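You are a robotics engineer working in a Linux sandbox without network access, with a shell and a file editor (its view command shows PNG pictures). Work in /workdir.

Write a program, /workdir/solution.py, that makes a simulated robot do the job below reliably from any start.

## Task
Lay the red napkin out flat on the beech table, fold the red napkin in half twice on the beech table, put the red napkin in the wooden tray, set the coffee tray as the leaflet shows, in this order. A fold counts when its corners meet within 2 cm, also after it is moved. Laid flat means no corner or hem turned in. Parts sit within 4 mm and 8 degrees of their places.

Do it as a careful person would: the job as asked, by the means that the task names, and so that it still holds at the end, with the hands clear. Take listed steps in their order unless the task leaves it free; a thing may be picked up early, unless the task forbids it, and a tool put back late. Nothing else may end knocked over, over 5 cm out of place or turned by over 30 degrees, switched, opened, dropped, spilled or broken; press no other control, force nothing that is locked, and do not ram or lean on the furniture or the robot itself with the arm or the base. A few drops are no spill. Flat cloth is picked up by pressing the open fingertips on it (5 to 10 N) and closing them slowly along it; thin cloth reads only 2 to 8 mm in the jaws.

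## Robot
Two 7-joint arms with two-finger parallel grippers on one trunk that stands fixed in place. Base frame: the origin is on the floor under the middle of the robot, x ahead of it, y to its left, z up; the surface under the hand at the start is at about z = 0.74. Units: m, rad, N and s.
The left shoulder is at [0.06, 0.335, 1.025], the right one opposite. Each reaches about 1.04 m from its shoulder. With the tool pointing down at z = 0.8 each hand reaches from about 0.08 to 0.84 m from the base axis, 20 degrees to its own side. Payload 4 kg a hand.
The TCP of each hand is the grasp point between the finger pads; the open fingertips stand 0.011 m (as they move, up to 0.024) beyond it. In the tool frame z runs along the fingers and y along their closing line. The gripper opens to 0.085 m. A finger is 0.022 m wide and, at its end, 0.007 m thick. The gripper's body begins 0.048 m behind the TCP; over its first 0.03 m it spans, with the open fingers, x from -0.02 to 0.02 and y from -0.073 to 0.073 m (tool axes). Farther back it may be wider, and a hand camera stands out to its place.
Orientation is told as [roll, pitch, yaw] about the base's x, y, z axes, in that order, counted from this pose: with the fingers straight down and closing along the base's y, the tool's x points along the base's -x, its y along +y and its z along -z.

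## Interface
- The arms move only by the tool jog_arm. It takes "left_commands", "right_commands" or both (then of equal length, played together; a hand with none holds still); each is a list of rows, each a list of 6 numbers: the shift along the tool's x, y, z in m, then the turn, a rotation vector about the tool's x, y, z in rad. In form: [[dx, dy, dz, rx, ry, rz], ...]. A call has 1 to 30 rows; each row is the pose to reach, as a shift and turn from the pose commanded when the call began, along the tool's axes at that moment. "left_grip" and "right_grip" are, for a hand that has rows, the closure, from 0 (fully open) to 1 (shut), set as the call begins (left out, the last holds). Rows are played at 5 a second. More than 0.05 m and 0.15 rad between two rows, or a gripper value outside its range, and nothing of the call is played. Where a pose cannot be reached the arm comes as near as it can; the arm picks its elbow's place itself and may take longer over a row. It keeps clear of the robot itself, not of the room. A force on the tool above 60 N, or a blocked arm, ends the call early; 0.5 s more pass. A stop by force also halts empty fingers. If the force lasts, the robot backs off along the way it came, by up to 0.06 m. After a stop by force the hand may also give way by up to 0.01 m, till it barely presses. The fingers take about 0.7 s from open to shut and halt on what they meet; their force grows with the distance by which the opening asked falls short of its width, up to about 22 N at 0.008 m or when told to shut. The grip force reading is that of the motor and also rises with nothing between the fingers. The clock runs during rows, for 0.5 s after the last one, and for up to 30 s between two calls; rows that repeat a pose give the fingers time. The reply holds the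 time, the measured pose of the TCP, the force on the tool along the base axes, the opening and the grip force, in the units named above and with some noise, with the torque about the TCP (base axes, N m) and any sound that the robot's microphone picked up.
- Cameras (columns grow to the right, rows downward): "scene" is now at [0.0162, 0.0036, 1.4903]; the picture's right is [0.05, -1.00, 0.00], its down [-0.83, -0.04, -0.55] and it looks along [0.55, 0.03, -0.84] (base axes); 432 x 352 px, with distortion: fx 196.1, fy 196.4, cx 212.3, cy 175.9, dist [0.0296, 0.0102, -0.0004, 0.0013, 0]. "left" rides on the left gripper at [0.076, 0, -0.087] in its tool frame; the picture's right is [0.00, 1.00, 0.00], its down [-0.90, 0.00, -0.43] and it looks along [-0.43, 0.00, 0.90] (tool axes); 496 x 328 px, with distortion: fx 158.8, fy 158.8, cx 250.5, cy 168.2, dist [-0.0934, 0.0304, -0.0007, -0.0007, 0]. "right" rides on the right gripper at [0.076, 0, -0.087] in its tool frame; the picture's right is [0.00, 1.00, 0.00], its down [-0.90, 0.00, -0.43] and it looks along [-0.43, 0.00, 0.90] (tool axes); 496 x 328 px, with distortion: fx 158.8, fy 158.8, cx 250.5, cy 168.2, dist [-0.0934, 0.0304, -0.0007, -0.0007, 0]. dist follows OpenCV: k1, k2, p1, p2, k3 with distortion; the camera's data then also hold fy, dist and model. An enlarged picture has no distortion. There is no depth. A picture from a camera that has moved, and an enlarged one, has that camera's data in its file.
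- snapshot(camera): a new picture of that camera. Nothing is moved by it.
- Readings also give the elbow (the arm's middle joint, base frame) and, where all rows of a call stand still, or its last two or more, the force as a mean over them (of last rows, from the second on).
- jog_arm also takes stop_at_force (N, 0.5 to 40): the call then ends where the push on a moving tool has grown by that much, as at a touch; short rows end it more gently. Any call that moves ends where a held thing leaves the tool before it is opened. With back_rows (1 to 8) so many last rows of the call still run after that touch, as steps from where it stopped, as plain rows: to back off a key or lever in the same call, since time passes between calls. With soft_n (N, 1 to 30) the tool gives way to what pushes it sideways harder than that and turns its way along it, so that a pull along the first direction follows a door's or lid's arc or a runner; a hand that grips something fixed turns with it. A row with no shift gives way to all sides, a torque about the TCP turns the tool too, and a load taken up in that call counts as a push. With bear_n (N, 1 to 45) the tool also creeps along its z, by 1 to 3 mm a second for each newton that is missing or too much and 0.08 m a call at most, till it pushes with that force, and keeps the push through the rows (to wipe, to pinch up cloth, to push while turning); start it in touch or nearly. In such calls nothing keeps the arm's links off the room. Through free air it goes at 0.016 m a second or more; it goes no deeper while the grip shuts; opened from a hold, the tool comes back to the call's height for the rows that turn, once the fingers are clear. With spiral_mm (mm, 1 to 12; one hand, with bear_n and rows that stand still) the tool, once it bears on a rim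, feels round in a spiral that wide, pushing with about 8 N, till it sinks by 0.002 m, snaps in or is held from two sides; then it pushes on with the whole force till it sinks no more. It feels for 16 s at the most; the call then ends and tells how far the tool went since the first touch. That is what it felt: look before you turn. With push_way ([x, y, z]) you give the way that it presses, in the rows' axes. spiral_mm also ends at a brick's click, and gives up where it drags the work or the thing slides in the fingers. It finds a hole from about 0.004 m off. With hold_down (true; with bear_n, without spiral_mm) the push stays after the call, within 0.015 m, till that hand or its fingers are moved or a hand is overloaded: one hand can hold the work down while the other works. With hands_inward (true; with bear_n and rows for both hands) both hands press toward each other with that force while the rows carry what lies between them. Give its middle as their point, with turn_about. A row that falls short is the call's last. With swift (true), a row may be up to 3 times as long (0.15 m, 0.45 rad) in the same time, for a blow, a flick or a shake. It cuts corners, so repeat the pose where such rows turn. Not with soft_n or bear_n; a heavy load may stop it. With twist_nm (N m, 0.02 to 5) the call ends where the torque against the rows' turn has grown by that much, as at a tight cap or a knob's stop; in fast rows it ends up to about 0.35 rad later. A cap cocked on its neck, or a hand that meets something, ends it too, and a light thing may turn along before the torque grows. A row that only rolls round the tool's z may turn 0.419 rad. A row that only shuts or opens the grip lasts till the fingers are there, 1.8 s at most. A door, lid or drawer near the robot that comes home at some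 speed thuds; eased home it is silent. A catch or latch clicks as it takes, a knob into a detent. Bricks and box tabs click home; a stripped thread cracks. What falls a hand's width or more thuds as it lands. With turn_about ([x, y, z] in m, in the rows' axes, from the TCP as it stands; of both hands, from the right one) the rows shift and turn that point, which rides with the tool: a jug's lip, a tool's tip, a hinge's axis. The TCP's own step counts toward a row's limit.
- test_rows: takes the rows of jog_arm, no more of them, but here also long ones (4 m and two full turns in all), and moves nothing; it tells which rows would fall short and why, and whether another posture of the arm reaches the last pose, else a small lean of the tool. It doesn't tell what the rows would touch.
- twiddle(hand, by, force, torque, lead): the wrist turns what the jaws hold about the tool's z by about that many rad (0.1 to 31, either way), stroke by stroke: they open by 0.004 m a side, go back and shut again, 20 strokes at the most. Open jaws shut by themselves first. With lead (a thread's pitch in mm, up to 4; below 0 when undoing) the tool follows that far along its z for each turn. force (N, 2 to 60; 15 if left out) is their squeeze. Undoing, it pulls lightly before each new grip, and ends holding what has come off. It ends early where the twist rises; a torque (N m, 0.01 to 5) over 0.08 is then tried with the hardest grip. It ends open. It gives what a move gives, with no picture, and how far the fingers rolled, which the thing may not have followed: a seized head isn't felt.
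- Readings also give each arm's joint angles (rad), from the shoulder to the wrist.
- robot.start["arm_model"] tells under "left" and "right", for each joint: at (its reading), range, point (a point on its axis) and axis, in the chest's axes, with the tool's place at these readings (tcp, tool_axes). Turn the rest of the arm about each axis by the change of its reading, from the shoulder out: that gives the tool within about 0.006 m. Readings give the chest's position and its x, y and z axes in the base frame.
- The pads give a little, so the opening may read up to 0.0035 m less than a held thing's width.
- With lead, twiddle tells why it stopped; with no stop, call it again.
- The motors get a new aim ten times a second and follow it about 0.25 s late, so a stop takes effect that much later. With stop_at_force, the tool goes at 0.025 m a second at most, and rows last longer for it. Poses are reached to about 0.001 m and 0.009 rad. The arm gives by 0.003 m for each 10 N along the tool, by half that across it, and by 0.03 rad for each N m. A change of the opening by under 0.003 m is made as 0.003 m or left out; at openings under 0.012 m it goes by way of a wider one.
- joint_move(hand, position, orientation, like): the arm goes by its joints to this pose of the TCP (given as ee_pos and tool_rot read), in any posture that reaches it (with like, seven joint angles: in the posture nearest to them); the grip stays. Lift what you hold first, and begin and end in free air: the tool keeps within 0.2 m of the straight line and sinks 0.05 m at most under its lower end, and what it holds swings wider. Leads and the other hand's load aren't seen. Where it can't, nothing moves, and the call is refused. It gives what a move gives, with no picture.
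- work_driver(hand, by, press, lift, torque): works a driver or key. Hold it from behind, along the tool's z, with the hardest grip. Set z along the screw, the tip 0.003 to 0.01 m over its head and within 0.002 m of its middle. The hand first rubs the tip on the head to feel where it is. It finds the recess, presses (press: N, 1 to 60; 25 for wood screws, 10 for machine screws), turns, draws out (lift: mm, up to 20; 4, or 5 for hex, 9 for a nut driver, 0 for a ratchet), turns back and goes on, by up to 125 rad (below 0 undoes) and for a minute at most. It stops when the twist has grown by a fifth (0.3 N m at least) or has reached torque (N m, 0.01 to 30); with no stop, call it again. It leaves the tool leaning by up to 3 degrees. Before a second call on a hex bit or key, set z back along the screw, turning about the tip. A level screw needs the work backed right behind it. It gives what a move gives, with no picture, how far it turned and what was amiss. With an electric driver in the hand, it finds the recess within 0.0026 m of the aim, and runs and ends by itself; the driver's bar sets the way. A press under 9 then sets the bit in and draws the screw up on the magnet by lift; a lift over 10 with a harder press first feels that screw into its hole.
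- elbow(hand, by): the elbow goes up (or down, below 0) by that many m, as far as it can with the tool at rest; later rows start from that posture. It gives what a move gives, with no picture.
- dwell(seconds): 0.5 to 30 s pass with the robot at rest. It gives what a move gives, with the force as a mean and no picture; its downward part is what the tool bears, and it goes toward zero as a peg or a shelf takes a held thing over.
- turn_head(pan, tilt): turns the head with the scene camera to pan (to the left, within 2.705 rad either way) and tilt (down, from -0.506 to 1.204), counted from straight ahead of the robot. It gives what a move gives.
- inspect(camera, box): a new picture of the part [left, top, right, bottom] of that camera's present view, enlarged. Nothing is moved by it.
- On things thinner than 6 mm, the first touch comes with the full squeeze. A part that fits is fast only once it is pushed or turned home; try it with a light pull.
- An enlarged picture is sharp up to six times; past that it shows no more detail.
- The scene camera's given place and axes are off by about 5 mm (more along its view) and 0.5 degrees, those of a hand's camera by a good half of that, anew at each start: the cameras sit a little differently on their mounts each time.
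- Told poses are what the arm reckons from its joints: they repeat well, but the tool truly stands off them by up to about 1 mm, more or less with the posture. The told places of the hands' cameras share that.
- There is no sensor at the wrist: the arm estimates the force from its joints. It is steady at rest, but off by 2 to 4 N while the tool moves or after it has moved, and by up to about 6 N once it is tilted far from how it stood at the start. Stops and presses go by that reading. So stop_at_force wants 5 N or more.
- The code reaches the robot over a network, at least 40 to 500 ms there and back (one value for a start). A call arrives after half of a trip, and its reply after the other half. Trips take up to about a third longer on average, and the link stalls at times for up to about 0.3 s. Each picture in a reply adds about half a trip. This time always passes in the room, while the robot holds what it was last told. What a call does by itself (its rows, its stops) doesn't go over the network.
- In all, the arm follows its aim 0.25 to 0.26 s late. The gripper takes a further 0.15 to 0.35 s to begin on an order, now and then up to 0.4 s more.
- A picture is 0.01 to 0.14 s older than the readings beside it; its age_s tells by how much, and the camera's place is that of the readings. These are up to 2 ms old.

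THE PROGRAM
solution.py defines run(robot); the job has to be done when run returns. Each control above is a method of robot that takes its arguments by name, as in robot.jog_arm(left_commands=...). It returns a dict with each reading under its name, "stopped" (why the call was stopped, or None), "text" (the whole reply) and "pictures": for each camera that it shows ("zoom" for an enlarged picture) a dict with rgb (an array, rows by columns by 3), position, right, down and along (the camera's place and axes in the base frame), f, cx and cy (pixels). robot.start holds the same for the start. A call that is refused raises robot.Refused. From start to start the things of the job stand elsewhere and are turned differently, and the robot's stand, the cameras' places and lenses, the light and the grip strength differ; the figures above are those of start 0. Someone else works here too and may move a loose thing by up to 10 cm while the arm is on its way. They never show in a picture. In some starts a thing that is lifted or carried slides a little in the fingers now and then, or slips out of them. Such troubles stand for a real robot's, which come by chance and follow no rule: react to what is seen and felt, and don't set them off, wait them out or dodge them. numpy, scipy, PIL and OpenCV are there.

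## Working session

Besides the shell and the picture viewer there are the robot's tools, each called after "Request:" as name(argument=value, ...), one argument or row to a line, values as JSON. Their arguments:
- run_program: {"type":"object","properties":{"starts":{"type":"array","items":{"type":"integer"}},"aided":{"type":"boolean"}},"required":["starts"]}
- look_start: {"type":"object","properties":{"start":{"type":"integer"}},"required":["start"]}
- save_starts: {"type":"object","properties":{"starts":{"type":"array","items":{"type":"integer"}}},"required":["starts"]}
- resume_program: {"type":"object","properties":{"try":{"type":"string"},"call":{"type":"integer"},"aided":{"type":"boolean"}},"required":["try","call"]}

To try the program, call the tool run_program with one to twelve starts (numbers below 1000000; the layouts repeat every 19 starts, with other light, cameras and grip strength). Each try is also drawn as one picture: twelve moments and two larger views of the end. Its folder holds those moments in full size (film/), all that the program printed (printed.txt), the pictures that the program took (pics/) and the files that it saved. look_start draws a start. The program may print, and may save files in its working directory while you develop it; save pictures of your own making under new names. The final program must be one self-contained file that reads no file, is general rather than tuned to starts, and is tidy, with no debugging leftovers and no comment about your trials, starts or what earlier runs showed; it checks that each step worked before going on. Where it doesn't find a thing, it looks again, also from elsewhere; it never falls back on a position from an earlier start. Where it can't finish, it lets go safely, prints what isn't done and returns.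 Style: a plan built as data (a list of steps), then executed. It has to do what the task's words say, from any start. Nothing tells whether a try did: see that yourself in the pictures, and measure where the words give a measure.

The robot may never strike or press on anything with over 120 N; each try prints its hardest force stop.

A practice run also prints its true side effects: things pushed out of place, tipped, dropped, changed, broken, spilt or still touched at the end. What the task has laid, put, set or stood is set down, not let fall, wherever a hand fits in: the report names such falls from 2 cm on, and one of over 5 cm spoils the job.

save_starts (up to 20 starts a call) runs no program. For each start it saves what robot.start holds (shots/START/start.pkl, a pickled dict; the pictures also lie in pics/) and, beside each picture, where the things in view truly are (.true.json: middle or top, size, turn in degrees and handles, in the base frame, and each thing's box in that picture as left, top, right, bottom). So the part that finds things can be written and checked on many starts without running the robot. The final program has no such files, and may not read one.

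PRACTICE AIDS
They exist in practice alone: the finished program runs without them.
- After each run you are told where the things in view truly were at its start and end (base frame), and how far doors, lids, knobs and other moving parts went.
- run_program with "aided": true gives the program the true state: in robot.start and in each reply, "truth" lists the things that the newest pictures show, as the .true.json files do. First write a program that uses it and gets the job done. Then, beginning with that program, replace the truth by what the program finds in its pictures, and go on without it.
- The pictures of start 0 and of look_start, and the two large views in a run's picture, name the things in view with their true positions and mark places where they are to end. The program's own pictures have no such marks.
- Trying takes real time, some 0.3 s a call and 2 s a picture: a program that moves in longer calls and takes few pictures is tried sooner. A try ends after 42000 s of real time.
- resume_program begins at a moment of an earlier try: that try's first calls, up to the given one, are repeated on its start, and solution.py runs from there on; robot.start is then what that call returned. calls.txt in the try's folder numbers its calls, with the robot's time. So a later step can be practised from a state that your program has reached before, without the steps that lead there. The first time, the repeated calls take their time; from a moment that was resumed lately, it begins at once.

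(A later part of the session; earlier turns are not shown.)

```bash
cd /workdir; wc -l src/*.py; cat src/10_core.py src/90_plan.py
```

```text
   348 src/10_core.py
   127 src/20_room.py
   210 src/30_clothvis.py
   114 src/35_job.py
   162 src/40_handling.py
   278 src/42_flatten.py
   192 src/45_fold.py
   270 src/50_partvis.py
   441 src/55_coffee.py
    64 src/90_plan.py
  2206 total
"""Flatten, fold and put away the napkin, then set the coffee tray as its leaflet shows."""
import collections
import copy
import itertools
import re

import cv2
import numpy as np
from scipy import ndimage
from scipy.optimize import least_squares
from scipy.spatial.transform import Rotation

HANDS = ("left", "right")
SIDE = {"left": 1.0, "right": -1.0}
TABLE_Z = 0.74
FULL_GAP = 0.085
WRIST_BACK = 0.31        # from the TCP to the wrist's bend
WRIST_NEAREST = 0.262    # the elbow folds no further than this wrist-to-shoulder distance
WRIST_FARTHEST = 0.69
POSTURE = [-0.3, 0.58, -0.8, 1.45, 0.45, 1.35, 1.9]         # the joints of either arm over the table
POSTURE_PLAY = [1.3, 0.58, 1.25, 1.5, 1.5, 1.3, np.inf]
FINGERS_DOWN = np.diag([-1.0, 1.0, -1.0])
# An open finger's end and its inner edge as the hand's camera sees them: from, to, and the way off the finger.
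FINGER_EDGES = [((0.011, 0.0437, 0.008), (0.011, 0.0477, 0.008), (0, 0, 1)),
                ((-0.011, 0.0427, -0.014), (-0.011, 0.0427, 0.004), (0, -1, 0))]


class StepFailed(Exception):
    """A step that could not be brought off."""


# ---------------------------------------------------------------- geometry

def unit(angle):
    return np.array([np.cos(angle), np.sin(angle)])


def heading(v):
    return float(np.arctan2(v[1], v[0]))


def length(v):
    return np.linalg.norm(v, axis=-1)


def direction(v):
    return np.asarray(v, float) / length(v)


def turned(v, angle):
    c, s = np.cos(angle), np.sin(angle)
    return np.asarray(v, float) @ np.array([[c, s], [-s, c]])


def wrap(angle, period=2 * np.pi):
    return (angle + period / 2) % period - period / 2


def at_height(xy, z):
    xy = np.asarray(xy, float)
    return np.concatenate([xy, np.broadcast_to(z, xy.shape[:-1])[..., None]], axis=-1)


def pose(xy, z, yaw, pitch=0.0, roll=0.0):
    """A tool pose. The yaw is not wrapped: it also tells which way the wrist is wound."""
    return np.array([xy[0], xy[1], z, roll, pitch, yaw], float)


def axes_of(tool):
    """The tool's x, y and z axes, as a matrix's columns."""
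    (cr, cp, cy), (sr, sp, sy) = np.cos(tool[3:]).tolist(), np.sin(tool[3:]).tolist()
    return np.array([[-cy * cp, cy * sp * sr - sy * cr, -cy * sp * cr - sy * sr],
                     [-sy * cp, sy * sp * sr + cy * cr, cy * sr - sy * sp * cr],
                     [sp, cp * sr, -cp * cr]])


def pose_from(position, axes, near_yaw):
    angles = Rotation.from_matrix(axes @ FINGERS_DOWN).as_euler("xyz")
    return np.array([*position, *angles[:2], near_yaw + wrap(angles[2] - near_yaw)])


def shifted(tool, dz=0.0, xy=(0.0, 0.0)):
    return tool + np.array([xy[0], xy[1], dz, 0, 0, 0])


def fingertip(gap):
    """How far the fingertips stand beyond the TCP at this opening."""
    return float(np.interp(gap, [0, 0.03, 0.05, 0.07, FULL_GAP], [0.0245, 0.0235, 0.0215, 0.0165, 0.011]))


def wrist_of(tool):
    return tool[:3] - WRIST_BACK * axes_of(tool)[:, 2]


def wrist_reach(hand, tool):
    """Distance from the shoulder to the wrist."""
    return float(length(wrist_of(tool) - [0.06, 0.335 * SIDE[hand], 1.025]))


def middle_yaw(hand, xy):
    """The tool's yaw that leaves the last joint most room, with the wrist over this place."""
    bearing = np.arctan2(SIDE[hand] * xy[1] - 0.335, xy[0] - 0.06)
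    return SIDE[hand] * (2.75 + max(1.1 * bearing, -0.9))


def yaw_allowed(hand, tool):
    """Whether the last joint stays clear of its ends."""
    return abs(tool[5] - middle_yaw(hand, wrist_of(tool))) < 2.45 + 0.5 * abs(tool[3])


def beyond_reach(hand, tool):
    reach = wrist_reach(hand, tool)
    return max(WRIST_NEAREST - reach, reach - WRIST_FARTHEST, 0.0)


def leaned_into_reach(hand, tool):
    """The pose, pitched about the jaws' closing line as little as the arm's reach asks for."""
    if not beyond_reach(hand, tool):
        return tool.copy()
    options = [tool + np.array([0, 0, 0, 0, lean, 0]) for lean in sorted(np.linspace(-0.3, 0.3, 21), key=abs)]
    return min(options, key=lambda option: beyond_reach(hand, option))


def lattice(moves, reach):
    """All sums of the moves, each taken from -reach to reach times."""
    counts = np.indices([2 * reach + 1] * len(moves)).reshape(len(moves), -1).T - reach
    return counts @ moves


# ---------------------------------------------------------------- pictures

class Picture:
    """A camera picture and its projection."""

    def __init__(self, data):
        self.rgb = data["rgb"]
        self.position = np.array(data["position"], float)
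        self.axes = np.array([data["right"], data["down"], data["along"]], float)
        self.focal = np.array([data["f"], data.get("fy", data["f"])], float)
        self.centre = np.array([data["cx"], data["cy"]], float)
        self.dist = data.get("dist")

    def corrected(self, error):
        """The picture with its camera shifted and turned by this much, along the camera's own axes."""
        picture = copy.copy(self)
        picture.position = self.position + error[:3] @ self.axes
        picture.axes = Rotation.from_rotvec(error[3:]).as_matrix().T @ self.axes
        return picture

    def project(self, points):
        local = (np.asarray(points, float) - self.position) @ self.axes.T
        depth = np.maximum(local[..., 2], 1e-3)
        x, y = local[..., 0] / depth, local[..., 1] / depth
        if self.dist is not None:
            k1, k2, p1, p2, k3 = self.dist
            r = x * x + y * y
            gain = 1 + r * (k1 + r * (k2 + r * k3))
            x, y = (x * gain + 2 * p1 * x * y + p2 * (r + 2 * x * x),
                    y * gain + p1 * (r + 2 * y * y) + 2 * p2 * x * y)
        return np.stack([x, y], axis=-1) * self.focal + self.centre

    def holds(self, pixels):
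        rows, columns = self.rgb.shape[:2]
        return np.all((pixels >= 0) & (pixels <= [columns - 1, rows - 1]), axis=-1)


def sample(image, pixels):
    """The image, interpolated at an array of (column, row) places."""
    flat = np.asarray(pixels, np.float32).reshape(-1, 2)
    grid = np.concatenate([flat, np.zeros((-len(flat) % 1024, 2), np.float32)]).reshape(-1, 1024, 2)
    values = cv2.remap(image, grid, None, cv2.INTER_LINEAR, borderMode=cv2.BORDER_REPLICATE)
    return values.reshape(-1, *image.shape[2:])[:len(flat)].reshape(np.shape(pixels)[:-1] + image.shape[2:])


class TopView:
    """A picture redrawn as a map of a level plane: x runs up it and y to its left."""

    def __init__(self, picture, low, high, step=0.001, z=TABLE_Z + 0.002):
        self.high, self.step = np.array(high, float), step
        rows, columns = np.round((self.high - low) / step).astype(int)
        self.xy = self.place(np.stack(np.meshgrid(np.arange(columns), np.arange(rows)), axis=-1))
        pixels = picture.project(at_height(self.xy, z))
        self.seen = picture.holds(pixels)
        self.rgb = cv2.GaussianBlur(sample(picture.rgb, pixels).astype(np.float32), (0, 0), 0.7) + 4
        self.red = np.log(self.rgb[..., 0] / self.rgb[..., 1])
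        self.yellow = np.log(self.rgb[..., 1] / self.rgb[..., 2])

    def place(self, pixels):
        return self.high - np.asarray(pixels, float)[..., ::-1] * self.step

    def pixel(self, xy):
        return ((self.high - xy) / self.step)[..., ::-1]

    def at(self, image, xy):
        return sample(image.astype(np.float32), self.pixel(xy))


def correlation(a, b):
    a, b = np.ravel(a) - np.mean(a), np.ravel(b) - np.mean(b)
    return float(a @ b / (length(a) * length(b) + 1e-9))


# ---------------------------------------------------------------- the robot

class Rig:
    """The arms and cameras, worked by absolute poses in the base frame."""

    def __init__(self, robot):
        self.robot = robot
        self.reply = robot.start
        self.aim = {hand: pose((0, 0), 0, 0) for hand in HANDS}
        self.resync()
        self.lens = {}
        self.camera_error = {name: np.zeros(6) for name in (*HANDS, "scene")}

    def resync(self):
        for hand in HANDS:
            angles = self.reply[hand + "_joint angles"]
            bearing = np.arctan2(SIDE[hand] * self.reply[hand + "_ee_pos"][1] - 0.335,
                                 self.reply[hand + "_ee_pos"][0] - 0.06)
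            self.aim[hand][5] = SIDE[hand] * (2.9 + 1.1 * bearing - angles[6])
            self.aim[hand] = self.measured(hand)

    def measured(self, hand):
        tool = np.array(list(self.reply[hand + "_ee_pos"]) + list(self.reply[hand + "_tool_rot"]), float)
        tool[5] = self.aim[hand][5] + wrap(tool[5] - self.aim[hand][5])
        return tool

    def gap(self, hand):
        return self.reply[hand + "_finger_gap"]

    def force(self, hand):
        return np.array(self.reply[hand + "_contact_force"])

    def move(self, paths, gaps=None, speed=0.22, spin=0.7, rest=0, go_on=False, **options):
        """Lead each hand through its waypoints, in step with the other. Tells whether all rows ran.

        With go_on, the move is carried on if a held thing leaves a hand on the way.
        """
        paths = {hand: np.atleast_2d(path) for hand, path in paths.items()}
        rows = {hand: [self.aim[hand]] for hand in paths}
        for leg in range(len(next(iter(paths.values())))):
            steps = {hand: paths[hand][leg] - rows[hand][-1] for hand in paths}
            seconds = max(max(length(d[:3]) / speed, length(d[3:]) / spin) for d in steps.values())
            count = max(1, int(np.ceil(5 * seconds - 1e-6)))
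            for hand in paths:
                rows[hand] += [rows[hand][-1] + steps[hand] * (i + 1) / count for i in range(count)]
        rows = {hand: np.array(r[1:] + r[-1:] * rest) for hand, r in rows.items()}
        if speed > 0.24 or spin > 0.72:
            options["swift"] = True
        while len(next(iter(rows.values()))):
            count = min(self._rows_that_fit(hand, r) for hand, r in rows.items())
            if not self._play({hand: r[:count] for hand, r in rows.items()}, gaps or {}, options):
                lost = re.search(r"row (\d+).*left the tool", self.reply["stopped"] or "")
                if not (lost and go_on):
                    return False
                left_over = {hand: r[min(int(lost[1]), len(r) - 1):] for hand, r in rows.items()}
                return self.move(left_over, None, speed, spin, go_on=True, **options)
            rows, gaps = {hand: r[count:] for hand, r in rows.items()}, None
        return True

    def _rows_that_fit(self, hand, rows):
        too_far = np.flatnonzero(length(rows[:30, 3:] - self.aim[hand][3:]) > 3.0)
        return too_far[0] if len(too_far) else min(30, len(rows))

    def _play(self, rows, gaps, options):
        call = dict(options)
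        for hand, tools in rows.items():
            origin, frame = self.aim[hand][:3], axes_of(self.aim[hand])
            call[hand + "_commands"] = [
                [*map(float, (tool[:3] - origin) @ frame),
                 *map(float, Rotation.from_matrix(frame.T @ axes_of(tool)).as_rotvec())] for tool in tools]
            if hand in gaps:
                call[hand + "_grip"] = float(np.clip(1 - gaps[hand] / FULL_GAP, 0, 1))
        self.reply = self.robot.jog_arm(**call)
        cut_short = bool(self.reply["stopped"]) or "out of reach" in self.reply["text"]
        for hand, tools in rows.items():
            self.aim[hand] = tools[-1].copy()
            off = self.measured(hand) - self.aim[hand]
            if cut_short or "bear_n" in options or length(off[:3]) > 0.004 or length(off[3:]) > 0.03:
                self.aim[hand] = self.measured(hand)
        return not cut_short

    def dash(self, paths, gaps=None):
        """A quick move of empty hands through free air."""
        return self.move(paths, gaps, speed=0.5, spin=2.0, rest=1, go_on=True)

    def stay(self, hands, gap=None, rows=1, **options):
        """Stand still, to work the fingers or to press."""
        gaps = None if gap is None else dict.fromkeys(hands, gap)
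        return self.move({hand: self.aim[hand] for hand in hands}, gaps, rest=rows - 1, **options)

    def wound_up(self, hand):
        """Whether the arm has strayed into a posture that leaves its joints little room."""
        return np.any(np.abs(np.subtract(self.reply[hand + "_joint angles"], POSTURE)) > POSTURE_PLAY)

    def repose(self, hand, tool):
        """Go by the joints to this pose, in the arm's usual posture. Tells whether there was a way."""
        try:
            self.reply = self.robot.joint_move(hand=hand, position=[float(v) for v in tool[:3]],
                                               orientation=[float(wrap(v)) for v in tool[3:]], like=POSTURE)
        except self.robot.Refused:
            return False
        self.resync()
        return True

    def snapshot(self, camera):
        picture = Picture(self.robot.snapshot(camera=camera)["pictures"][camera]).corrected(self.camera_error[camera])
        self.lens[camera] = picture, self._mount(camera)
        return picture

    def _mount(self, camera):
        tool = self.measured(camera) if camera in HANDS else np.zeros(6)
        return tool[:3], axes_of(tool)

    def enlarge(self, camera, points):
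        """An enlarged picture that holds these points."""
        if camera not in self.lens:
            self.snapshot(camera)
        lens, (origin_then, axes_then) = self.lens[camera]
        origin, axes = self._mount(camera)
        pixels = lens.project(origin_then + (points - origin) @ axes @ axes_then.T)
        size = np.array(lens.rgb.shape[1::-1])
        low = np.clip(np.floor(pixels.min(axis=0)) - 2, 0, size - 20)
        high = np.clip(np.ceil(pixels.max(axis=0)) + 2, low + 20, size)
        reply = self.robot.inspect(camera=camera, box=[int(v) for v in (*low, *high)])
        return Picture(reply["pictures"]["zoom"]).corrected(self.camera_error[camera])

    def gauge_by_fingers(self, hand):
        """Learn how a hand's camera sits on its mount from where it shows the open fingers' edges."""
        picture, tool = self.snapshot(hand), self.measured(hand)
        red = np.log(cv2.GaussianBlur(picture.rgb[..., 0].astype(np.float32), (0, 0), 0.6) + 40)
        edges = [(np.linspace(first, last, 6) * (1, side, 1), 0.0008 * np.array(outward) * (1, side, 1))
                 for first, last, outward in FINGER_EDGES for side in (1, -1)]
        inner, outer = (tool[:3] + np.concatenate([points + sense * outward for points, outward in edges]) @ axes_of(tool).T
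                        for sense in (-1, 1))
        error = np.zeros(3)
        for step, reach in ((0.001, 12), (0.00025, 4)):
            errors = error + lattice(np.eye(3) * step, reach)
            dark, light = (sample(red, picture.project(points - (errors @ picture.axes)[:, None]))
                           for points in (inner, outer))
            scores = np.sqrt(np.maximum(light - dark, 0)).mean(axis=1)
            error = errors[np.argmax(scores)]
        if scores.max() > 0.5 and length(error[:2]) < 0.008:
            self.camera_error[hand][:3] += error

    def level_head(self):
        self.reply = self.robot.turn_head(pan=0.0, tilt=1.0)


# ---------------------------------------------------------------- the plan

FRESH_STARTS = 5         # how often the napkin is laid flat anew after a fold has come out wrong

# For each step: what it is to do, the function that does and checks it, its arguments, and the step to go back to.
Step = collections.namedtuple("Step", "aim action arguments go_back_to", defaults=((), None))
LAY_FLAT = Step("lay the napkin out flat", flatten)
RETURN_TRAY = Step("slide the wooden tray back to its place", return_wooden_tray)
PLAN = [
    Step("find the things on the table", survey),
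    Step("make room for the napkin", make_room),
    LAY_FLAT,
    Step("fold the napkin in half", fold_once, go_back_to=LAY_FLAT),
    Step("fold the napkin in half again", fold_again, go_back_to=LAY_FLAT),
    Step("put the napkin in the wooden tray", put_away, go_back_to=LAY_FLAT),
    RETURN_TRAY,
    Step("find the rings on the coffee tray", gauge_camera),
    Step("stand the saucer on its ring", set_part, ["saucer"]),
    Step("stand the cup on the saucer, handle to the right", set_part, ["cup"]),
    Step("stand the tumbler on its ring", set_part, ["tumbler"]),
    Step("stand the sweet dish on its ring", set_part, ["dish"]),
    Step("put the lid on the dish", set_part, ["lid"]),
    Step("stand the bottle on its ring, label to the front", set_part, ["bottle"]),
    Step("take the hands clear", Job.park),
]


def let_go_safely(job):
    """Lower whatever a hand still holds till it rests, open that hand, and take both hands clear."""
    rig = job.rig
    for hand in holding(job, HANDS):
        if rig.reply[hand + "_grasp_force"] > 5:
            rig.move({hand: shifted(rig.aim[hand], TABLE_Z + 0.03 - rig.aim[hand][2])}, speed=0.025, stop_at_force=6)
            rig.stay([hand], gap=rig.gap(hand) + 0.02)
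    job.park()


def work_through(job, plan):
    """Do the steps in turn. Returns those that are not done."""
    index, fresh_starts = 0, 0
    while index < len(plan):
        step = plan[index]
        try:
            step.action(job, *step.arguments)
            print(f"{job.rig.reply['time']:.0f} s, done: {step.aim}")
            index += 1
        except (StepFailed, job.rig.robot.Refused) as trouble:
            print(f"{job.rig.reply['time']:.0f} s, could not {step.aim}: {trouble}")
            let_go_safely(job)
            if step.go_back_to is None or fresh_starts == FRESH_STARTS:
                break
            index, fresh_starts = plan.index(step.go_back_to), fresh_starts + 1
    return plan[index:]


def run(robot):
    job = Job(robot)
    not_done = work_through(job, PLAN)
    if RETURN_TRAY in not_done[1:] and job.tray_shift.any() and not work_through(job, [RETURN_TRAY, PLAN[-1]]):
        not_done.remove(RETURN_TRAY)
    if not_done:
        print("Not done: " + "; ".join(step.aim for step in not_done))
```

```bash
cd /workdir; cat src/50_partvis.py
```

```text
# ---------------------------------------------------------------- seeing the coffee things

FLOOR_Z = 0.744          # of the copper tray and of the crockery tray
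FREEDOMS = np.diag([1, 1, 1, 25, 25, 0])[:5]     # three shifts, and two tilts that move a part about as far


def ramp(value, low, high):
    return np.clip((value - low) / (high - low), 0, 1)


def ring_of_points(radius, z, count):
    """Points round a level circle about the origin, and the circle's direction at each."""
    angles = np.linspace(0, 2 * np.pi, count, endpoint=False)
    return at_height(radius * unit(angles).T, z), at_height(unit(angles + np.pi / 2).T, 0.0)


def line_of_points(first, last, count=8):
    return np.linspace(first, last, count), np.tile(direction(np.subtract(last, first)), (count, 1))


def joined(curves):
    return tuple(np.concatenate(part) for part in zip(*curves))


class View:
    """A picture prepared for matching: which way its edges run, whatever their contrast, and its tints."""

    def __init__(self, picture, blur=1.0):
        self.picture = picture
        image = cv2.GaussianBlur(np.log(picture.rgb.astype(np.float32) + 20), (0, 0), blur)
        down, right = np.gradient(image, axis=(0, 1))
        xx, yy, xy = (cv2.GaussianBlur((a * b).sum(axis=2), (0, 0), blur)
                      for a, b in ((right, right), (down, down), (right, down)))
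        strength = 0.7 * (xx + yy) + 0.5 * cv2.GaussianBlur(xx + yy, (0, 0), 2.5 * blur) + (0.008 / blur) ** 2
        self.edges = (np.dstack([yy - xx, -2 * xy]) / strength[..., None]).astype(np.float32)
        rgb = cv2.GaussianBlur(picture.rgb.astype(np.float32), (0, 0), 0.7) + 4
        red, yellow = np.log(rgb[..., 0] / rgb[..., 1]), np.log(rgb[..., 1] / rgb[..., 2])
        self.tints = {"white": ramp(np.abs(red) + np.abs(yellow), 0.42, 0.26) * ramp(rgb[..., 1], 50, 90),
                      "pink": ramp(np.abs(yellow), 0.25, 0.12) * ramp(red, -0.2, -0.08),
                      "brass": ramp(yellow, 0.45, 0.7) * ramp(red, 0.05, 0.2),
                      "lemon": ramp(yellow, 0.2, 0.45) * ramp(np.abs(red), 0.2, 0.12)}

    def edge_support(self, points, tangents):
        """For each point, up to about 1 if an edge runs through it along its tangent."""
        pixels = self.picture.project(points)
        x, y = np.moveaxis(self.picture.project(points + 0.001 * tangents) - pixels, -1, 0)
        edges = sample(self.edges, pixels)
        agreement = (edges[..., 0] * (x * x - y * y) + edges[..., 1] * 2 * x * y) / (x * x + y * y + 1e-9)
        return agreement * self.picture.holds(pixels)

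    def blank(self, points):
        """Forget the edges of something known that lies within these points."""
        hull = cv2.convexHull(np.round(self.picture.project(points)).astype(np.int32))
        cv2.fillConvexPoly(self.edges, hull, (0, 0))

    def tint(self, name, points):
        pixels = self.picture.project(points)
        return sample(self.tints[name], pixels) * self.picture.holds(pixels)


class Shape:
    """A round part, measured from the middle of its foot."""

    def __init__(self, radius, height, circles, tints=(), wall=None, marks=(), mark_tint=None, marks_face=(0, 0, 1),
                 period=None, least=0.6):
        self.radius, self.height, self.wall, self.period, self.least = radius, height, wall, period, least
        self.circles = joined(ring_of_points(r, z, count) for r, z, count in circles)
        self.tints = [(name, ring_of_points(r, z, 10)[0]) for name, r, z in tints]
        self.marks = joined(line_of_points(*mark) for mark in marks)
        self.mark_tint, self.marks_face = mark_tint, marks_face

    def side_lines(self, eyes):
        """The wall's two outlines as seen from these places."""
        (r0, z0), (r1, z1) = self.wall
        heights = np.linspace(z0, z1, 8)
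        radii = np.interp(heights, (z0, z1), (r0, r1))
        radius_at_eye = r0 + (r1 - r0) * (eyes[:, 2] - z0) / (z1 - z0)
        aside = np.arccos(np.clip(radius_at_eye / (length(eyes[:, :2]) + 1e-6), -1, 1))
        curves = []
        for sense in (1, -1):
            outward = unit(np.arctan2(eyes[:, 1], eyes[:, 0]) + sense * aside).T[:, None]
            points = at_height(outward * radii[:, None], heights)
            curves.append((points, np.broadcast_to((points[:, -1:] - points[:, :1]) / (z1 - z0), points.shape)))
        return curves

    def match(self, feet, axes, views):
        """How well the pictures bear out each of these poses: by outline, weighed down where the tints differ."""
        total = 0
        for view in views:
            curves = [tuple(np.broadcast_to(part, (len(feet), *part.shape)) for part in self.circles)]
            if self.wall:
                curves += self.side_lines(((view.picture.position - feet)[:, None] @ axes)[:, 0])
            points, tangents = (np.concatenate(part, axis=1) @ np.swapaxes(axes, -1, -2) for part in zip(*curves))
            score = view.edge_support(feet[:, None] + points, tangents).mean(axis=1)
            for name, probes in self.tints:
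                share = view.tint(name, feet[:, None] + probes @ np.swapaxes(axes, -1, -2)).mean(axis=1)
                score = score * ramp(share, -0.1, 0.5)
            total = total + score / len(views)
        return total


SQUARE = ((1, 1), (-1, 1), (-1, -1), (1, -1), (1, 1))
SWEET = [(0.0095 * x, 0.0095 * y, 0.016) for x, y in SQUARE]
LABEL = [(0.0074 * x, -0.0153, 0.031 + 0.003 * z) for x, z in SQUARE]
SHAPES = {
    "saucer": Shape(0.046, 0.020, [(0.0458, 0.0195, 40), (0.0444, 0.0198, 30), (0.0432, 0.019, 30), (0.020, 0.008, 16)],
                    [("white", 0.032, 0.011), ("white", 0.010, 0.006)]),
    "cup": Shape(0.0285, 0.055, [(0.0285, 0.055, 40), (0.026, 0.055, 30)], [("white", 0.018, 0.055)],
                 marks=[((0.033, y, 0.046), (0.042, y, 0.044)) for y in (0.003, -0.003)],
                 mark_tint=("white", (0.034, 0, 0.046), (0.043, 0, 0.044)), period=2 * np.pi),
    "tumbler": Shape(0.025, 0.072, [(0.024, 0.071, 40), (0.021, 0.001, 20)], wall=((0.0215, 0.008), (0.0245, 0.066)),
                     least=0.42),
    "dish": Shape(0.027, 0.027, [(0.0269, 0.027, 32), (0.0247, 0.027, 24)],
                  [("brass", 0.022, 0.026), ("pink", 0.005, 0.016)],
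                  marks=itertools.pairwise(SWEET), period=np.pi / 2),
    "lid": Shape(0.0275, 0.046, [(0.027, 0.0066, 40), (0.0064, 0.040, 12)],
                 [("brass", 0.020, 0.018), ("brass", 0.010, 0.026)]),
    "bottle": Shape(0.015, 0.080, [(0.015, 0.052, 24), (0.0076, 0.0775, 24)], [("lemon", 0.012, 0.056)],
                    wall=((0.015, 0.012), (0.015, 0.048)), marks=itertools.pairwise(LABEL),
                    mark_tint=("white", (-0.0065, -0.0153, 0.031), (0.0065, -0.0153, 0.031)), marks_face=(0, -1, 0),
                    period=2 * np.pi),
}
# The tall parts as they show when they lie on their sides.
FALLEN = {
    "cup": Shape(0.0285, 0.055, [(0.0285, 0.055, 12), (0.028, 0.050, 12), (0.028, 0.041, 12), (0.02, 0.001, 12)],
                 [("white", 0.014, 0.008), ("white", 0.021, 0.030)], wall=((0.0265, 0.018), (0.0285, 0.052)), least=0.4),
    "tumbler": Shape(0.025, 0.072, [(0.024, 0.071, 16), (0.021, 0.001, 16)], wall=((0.0215, 0.008), (0.0245, 0.066)),
                     least=0.4),
    "bottle": Shape(0.015, 0.080, [(0.015, 0.002, 8), (0.0076, 0.062, 8), (0.0076, 0.0775, 8)],
                    [("lemon", 0.009, 0.012), ("lemon", 0.009, 0.046), ("brass", 0.004, 0.070)],
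                    wall=((0.015, 0.006), (0.015, 0.050)), least=0.35),
}


class Part:
    """Where one of the coffee things is: the middle of its foot, and its axes as a matrix's columns."""

    def __init__(self, name, foot, axes, score=0.0):
        self.name, self.foot, self.axes, self.score = name, np.array(foot, float), axes, score
        self.fallen = name in FALLEN and self.tilt > 0.8
        self.shape = (FALLEN if self.fallen else SHAPES)[name]

    @property
    def turn(self):
        return heading(self.axes[:, 0])

    @property
    def tilt(self):
        return float(np.arccos(min(self.axes[2, 2], 1.0)))

    @property
    def middle(self):
        return self.place((0, 0, self.shape.height / 2))

    def place(self, local):
        return self.foot + np.asarray(local) @ self.axes.T

    def bounds(self, margin):
        """Points that a picture has to hold to show the part with this margin."""
        return self.place(np.concatenate([ring_of_points(self.shape.radius + margin, z, 12)[0]
                                          for z in (0.0, self.shape.height)]))

    def best_of(self, twists, views):
        """The part after the best matching of these shifts, and turns about its own axes at its top."""
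        turns = Rotation.from_rotvec(twists[:, 3:] @ self.axes.T).as_matrix()
        pivot = self.place((0, 0, 0.9 * self.shape.height))
        feet, axes = pivot + twists[:, :3] + turns @ (self.foot - pivot), turns @ self.axes
        scores = self.shape.match(feet, axes, views)
        best = np.argmax(scores)
        return Part(self.name, feet[best], axes[best], float(scores[best]))

    def fitted(self, views, reach, free=2):
        """The pose near this one that matches best. Its first so many of x, y, z and two tilts may change."""
        part = self.best_of(lattice(FREEDOMS[:2] * 0.001, round(reach / 0.001)), views)
        for step in (0.001, 0.0005, 0.00025):
            for _ in range(12):
                before, part = part.score, part.best_of(lattice(FREEDOMS[:free] * step, 1), views)
                if part.score < before + 1e-4:
                    break
        return part

    def fitted_freely(self, views):
        """The same for a pose that is only roughly known in all five."""
        part = self
        for step in (0.004, 0.003, 0.002):
            part = part.best_of(lattice(FREEDOMS * step, 3), views)
        return part.fitted(views, 0.001, free=5)

    def with_marks_found(self, views):
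        """The part turned about its axis to where its marks show best, or None if they do not show."""
        shape = self.shape
        angles = np.radians(np.arange(-180, 180)) * shape.period / (2 * np.pi)
        axes = self.axes @ Rotation.from_rotvec(angles[:, None] * [0, 0, 1]).as_matrix()
        points, tangents = (part @ np.swapaxes(axes, -1, -2) for part in shape.marks)
        total = 0
        for view in views:
            facing = axes @ shape.marks_face @ direction(view.picture.position - self.foot) > 0.25
            scores = view.edge_support(self.foot + points, tangents).mean(axis=1) * facing
            if shape.mark_tint:
                name, first, last = shape.mark_tint
                probes = self.foot + line_of_points(first, last)[0] @ np.swapaxes(axes, -1, -2)
                scores = scores * ramp(view.tint(name, probes).mean(axis=1), 0, 0.5)
            total = total + ndimage.gaussian_filter1d(scores, 2, mode="wrap")
        return Part(self.name, self.foot, axes[np.argmax(total)], self.score) if total.max() > 0.25 else None


def upright(turn):
    return Rotation.from_rotvec((0, 0, turn)).as_matrix()


def parts_in(view, feet, names):
    """Those of these parts that stand at any of these places. The plainest are found first and then left out."""
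    found = {}
    for name in sorted(names, key=("saucer", "dish", "cup", "lid", "bottle", "tumbler").index):
        scores = SHAPES[name].match(feet, np.eye(3)[None], [view])
        part = Part(name, feet[np.argmax(scores)], np.eye(3)).fitted([view], 0.002)
        if part.score > SHAPES[name].least:
            found[name] = part
            view.blank(part.bounds(0.002))
    return found


def fallen_part_in(view, middles, name):
    """The best match for this part lying on its side, with its middle at any of these places."""
    shape, options = FALLEN[name], []
    for turn in np.radians(np.arange(0, 360, 12)):
        axes = Rotation.from_euler("yz", (1.5, turn)).as_matrix()
        feet = middles - shape.height / 2 * axes[:, 2]
        scores = shape.match(feet, axes[None], [view])
        options.append(Part(name, feet[np.argmax(scores)], axes, scores.max()))
    return max(options, key=lambda part: part.score)


# For each part that stands on the copper tray: the middle of its ring, in the tray's axes, and the inner radius.
RINGS = {"saucer": ((-0.064, 0.0), 0.027), "tumbler": ((0.042, 0.036), 0.022),
         "dish": ((0.086, -0.024), 0.021), "bottle": ((0.016, -0.044), 0.016)}
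TRAY_RIM = joined(line_of_points((sense * x0, sense * y0, FLOOR_Z), (sense * x1, sense * y1, FLOOR_Z), 9)
                  for sense in (1, -1) for inset in (0.001, 0.005)
                  for x0, y0, x1, y1 in ((-0.09, 0.075 - inset, 0.09, 0.075 - inset),
                                         (0.125 - inset, -0.04, 0.125 - inset, 0.04)))


def ring_in(picture, xy, radius, reach):
    """The middle of the ring near this place, found by its dark inner wall, or None."""
    step, margin = 0.0005, radius + 0.004
    view = TopView(picture, xy - margin - reach, xy + margin + reach, step, FLOOR_Z)
    dark = cv2.morphologyEx(np.log(view.rgb[..., :2].sum(axis=2)), cv2.MORPH_BLACKHAT, np.ones((9, 9), np.uint8))
    half = int(margin / step)
    off = np.hypot(*np.mgrid[-half:half + 1, -half:half + 1]) * step - radius
    line, beside = (np.exp(-(off / width) ** 2) for width in (0.0008, 0.002))
    kernel = (line / line.sum() - beside / beside.sum()).astype(np.float32)
    response = cv2.matchTemplate(dark / (dark + 0.05) * view.seen, kernel, cv2.TM_CCORR)
    _, score, _, pixel = cv2.minMaxLoc(cv2.resize(response, None, fx=4, fy=4, interpolation=cv2.INTER_CUBIC))
    return view.place((np.array(pixel) + 0.5) / 4 - 0.5 + half) if score > 0.085 else None


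def tray_in(view, tray, reach):
    """The pose within this reach of the copper tray's known one at which its rim shows best, and how well."""
    best = np.array([*tray.centre, tray.yaw])
    for step, count in ((0.004, round(reach / 0.004)), (0.002, 2), (0.0007, 2)):
        shifts = lattice(np.eye(2) * step, count)
        options = []
        for yaw in best[2] + 10 * step * np.arange(-min(count, 8), min(count, 8) + 1):
            points, tangents = (part @ upright(yaw).T for part in TRAY_RIM)
            scores = view.edge_support(at_height(best[:2] + shifts, 0.0)[:, None] + points, tangents).mean(axis=1)
            options.append((scores.max(), *(best[:2] + shifts[np.argmax(scores)]), yaw))
        score, *best = max(options)
    return Box(best[:2], best[2], tray.size), score
```

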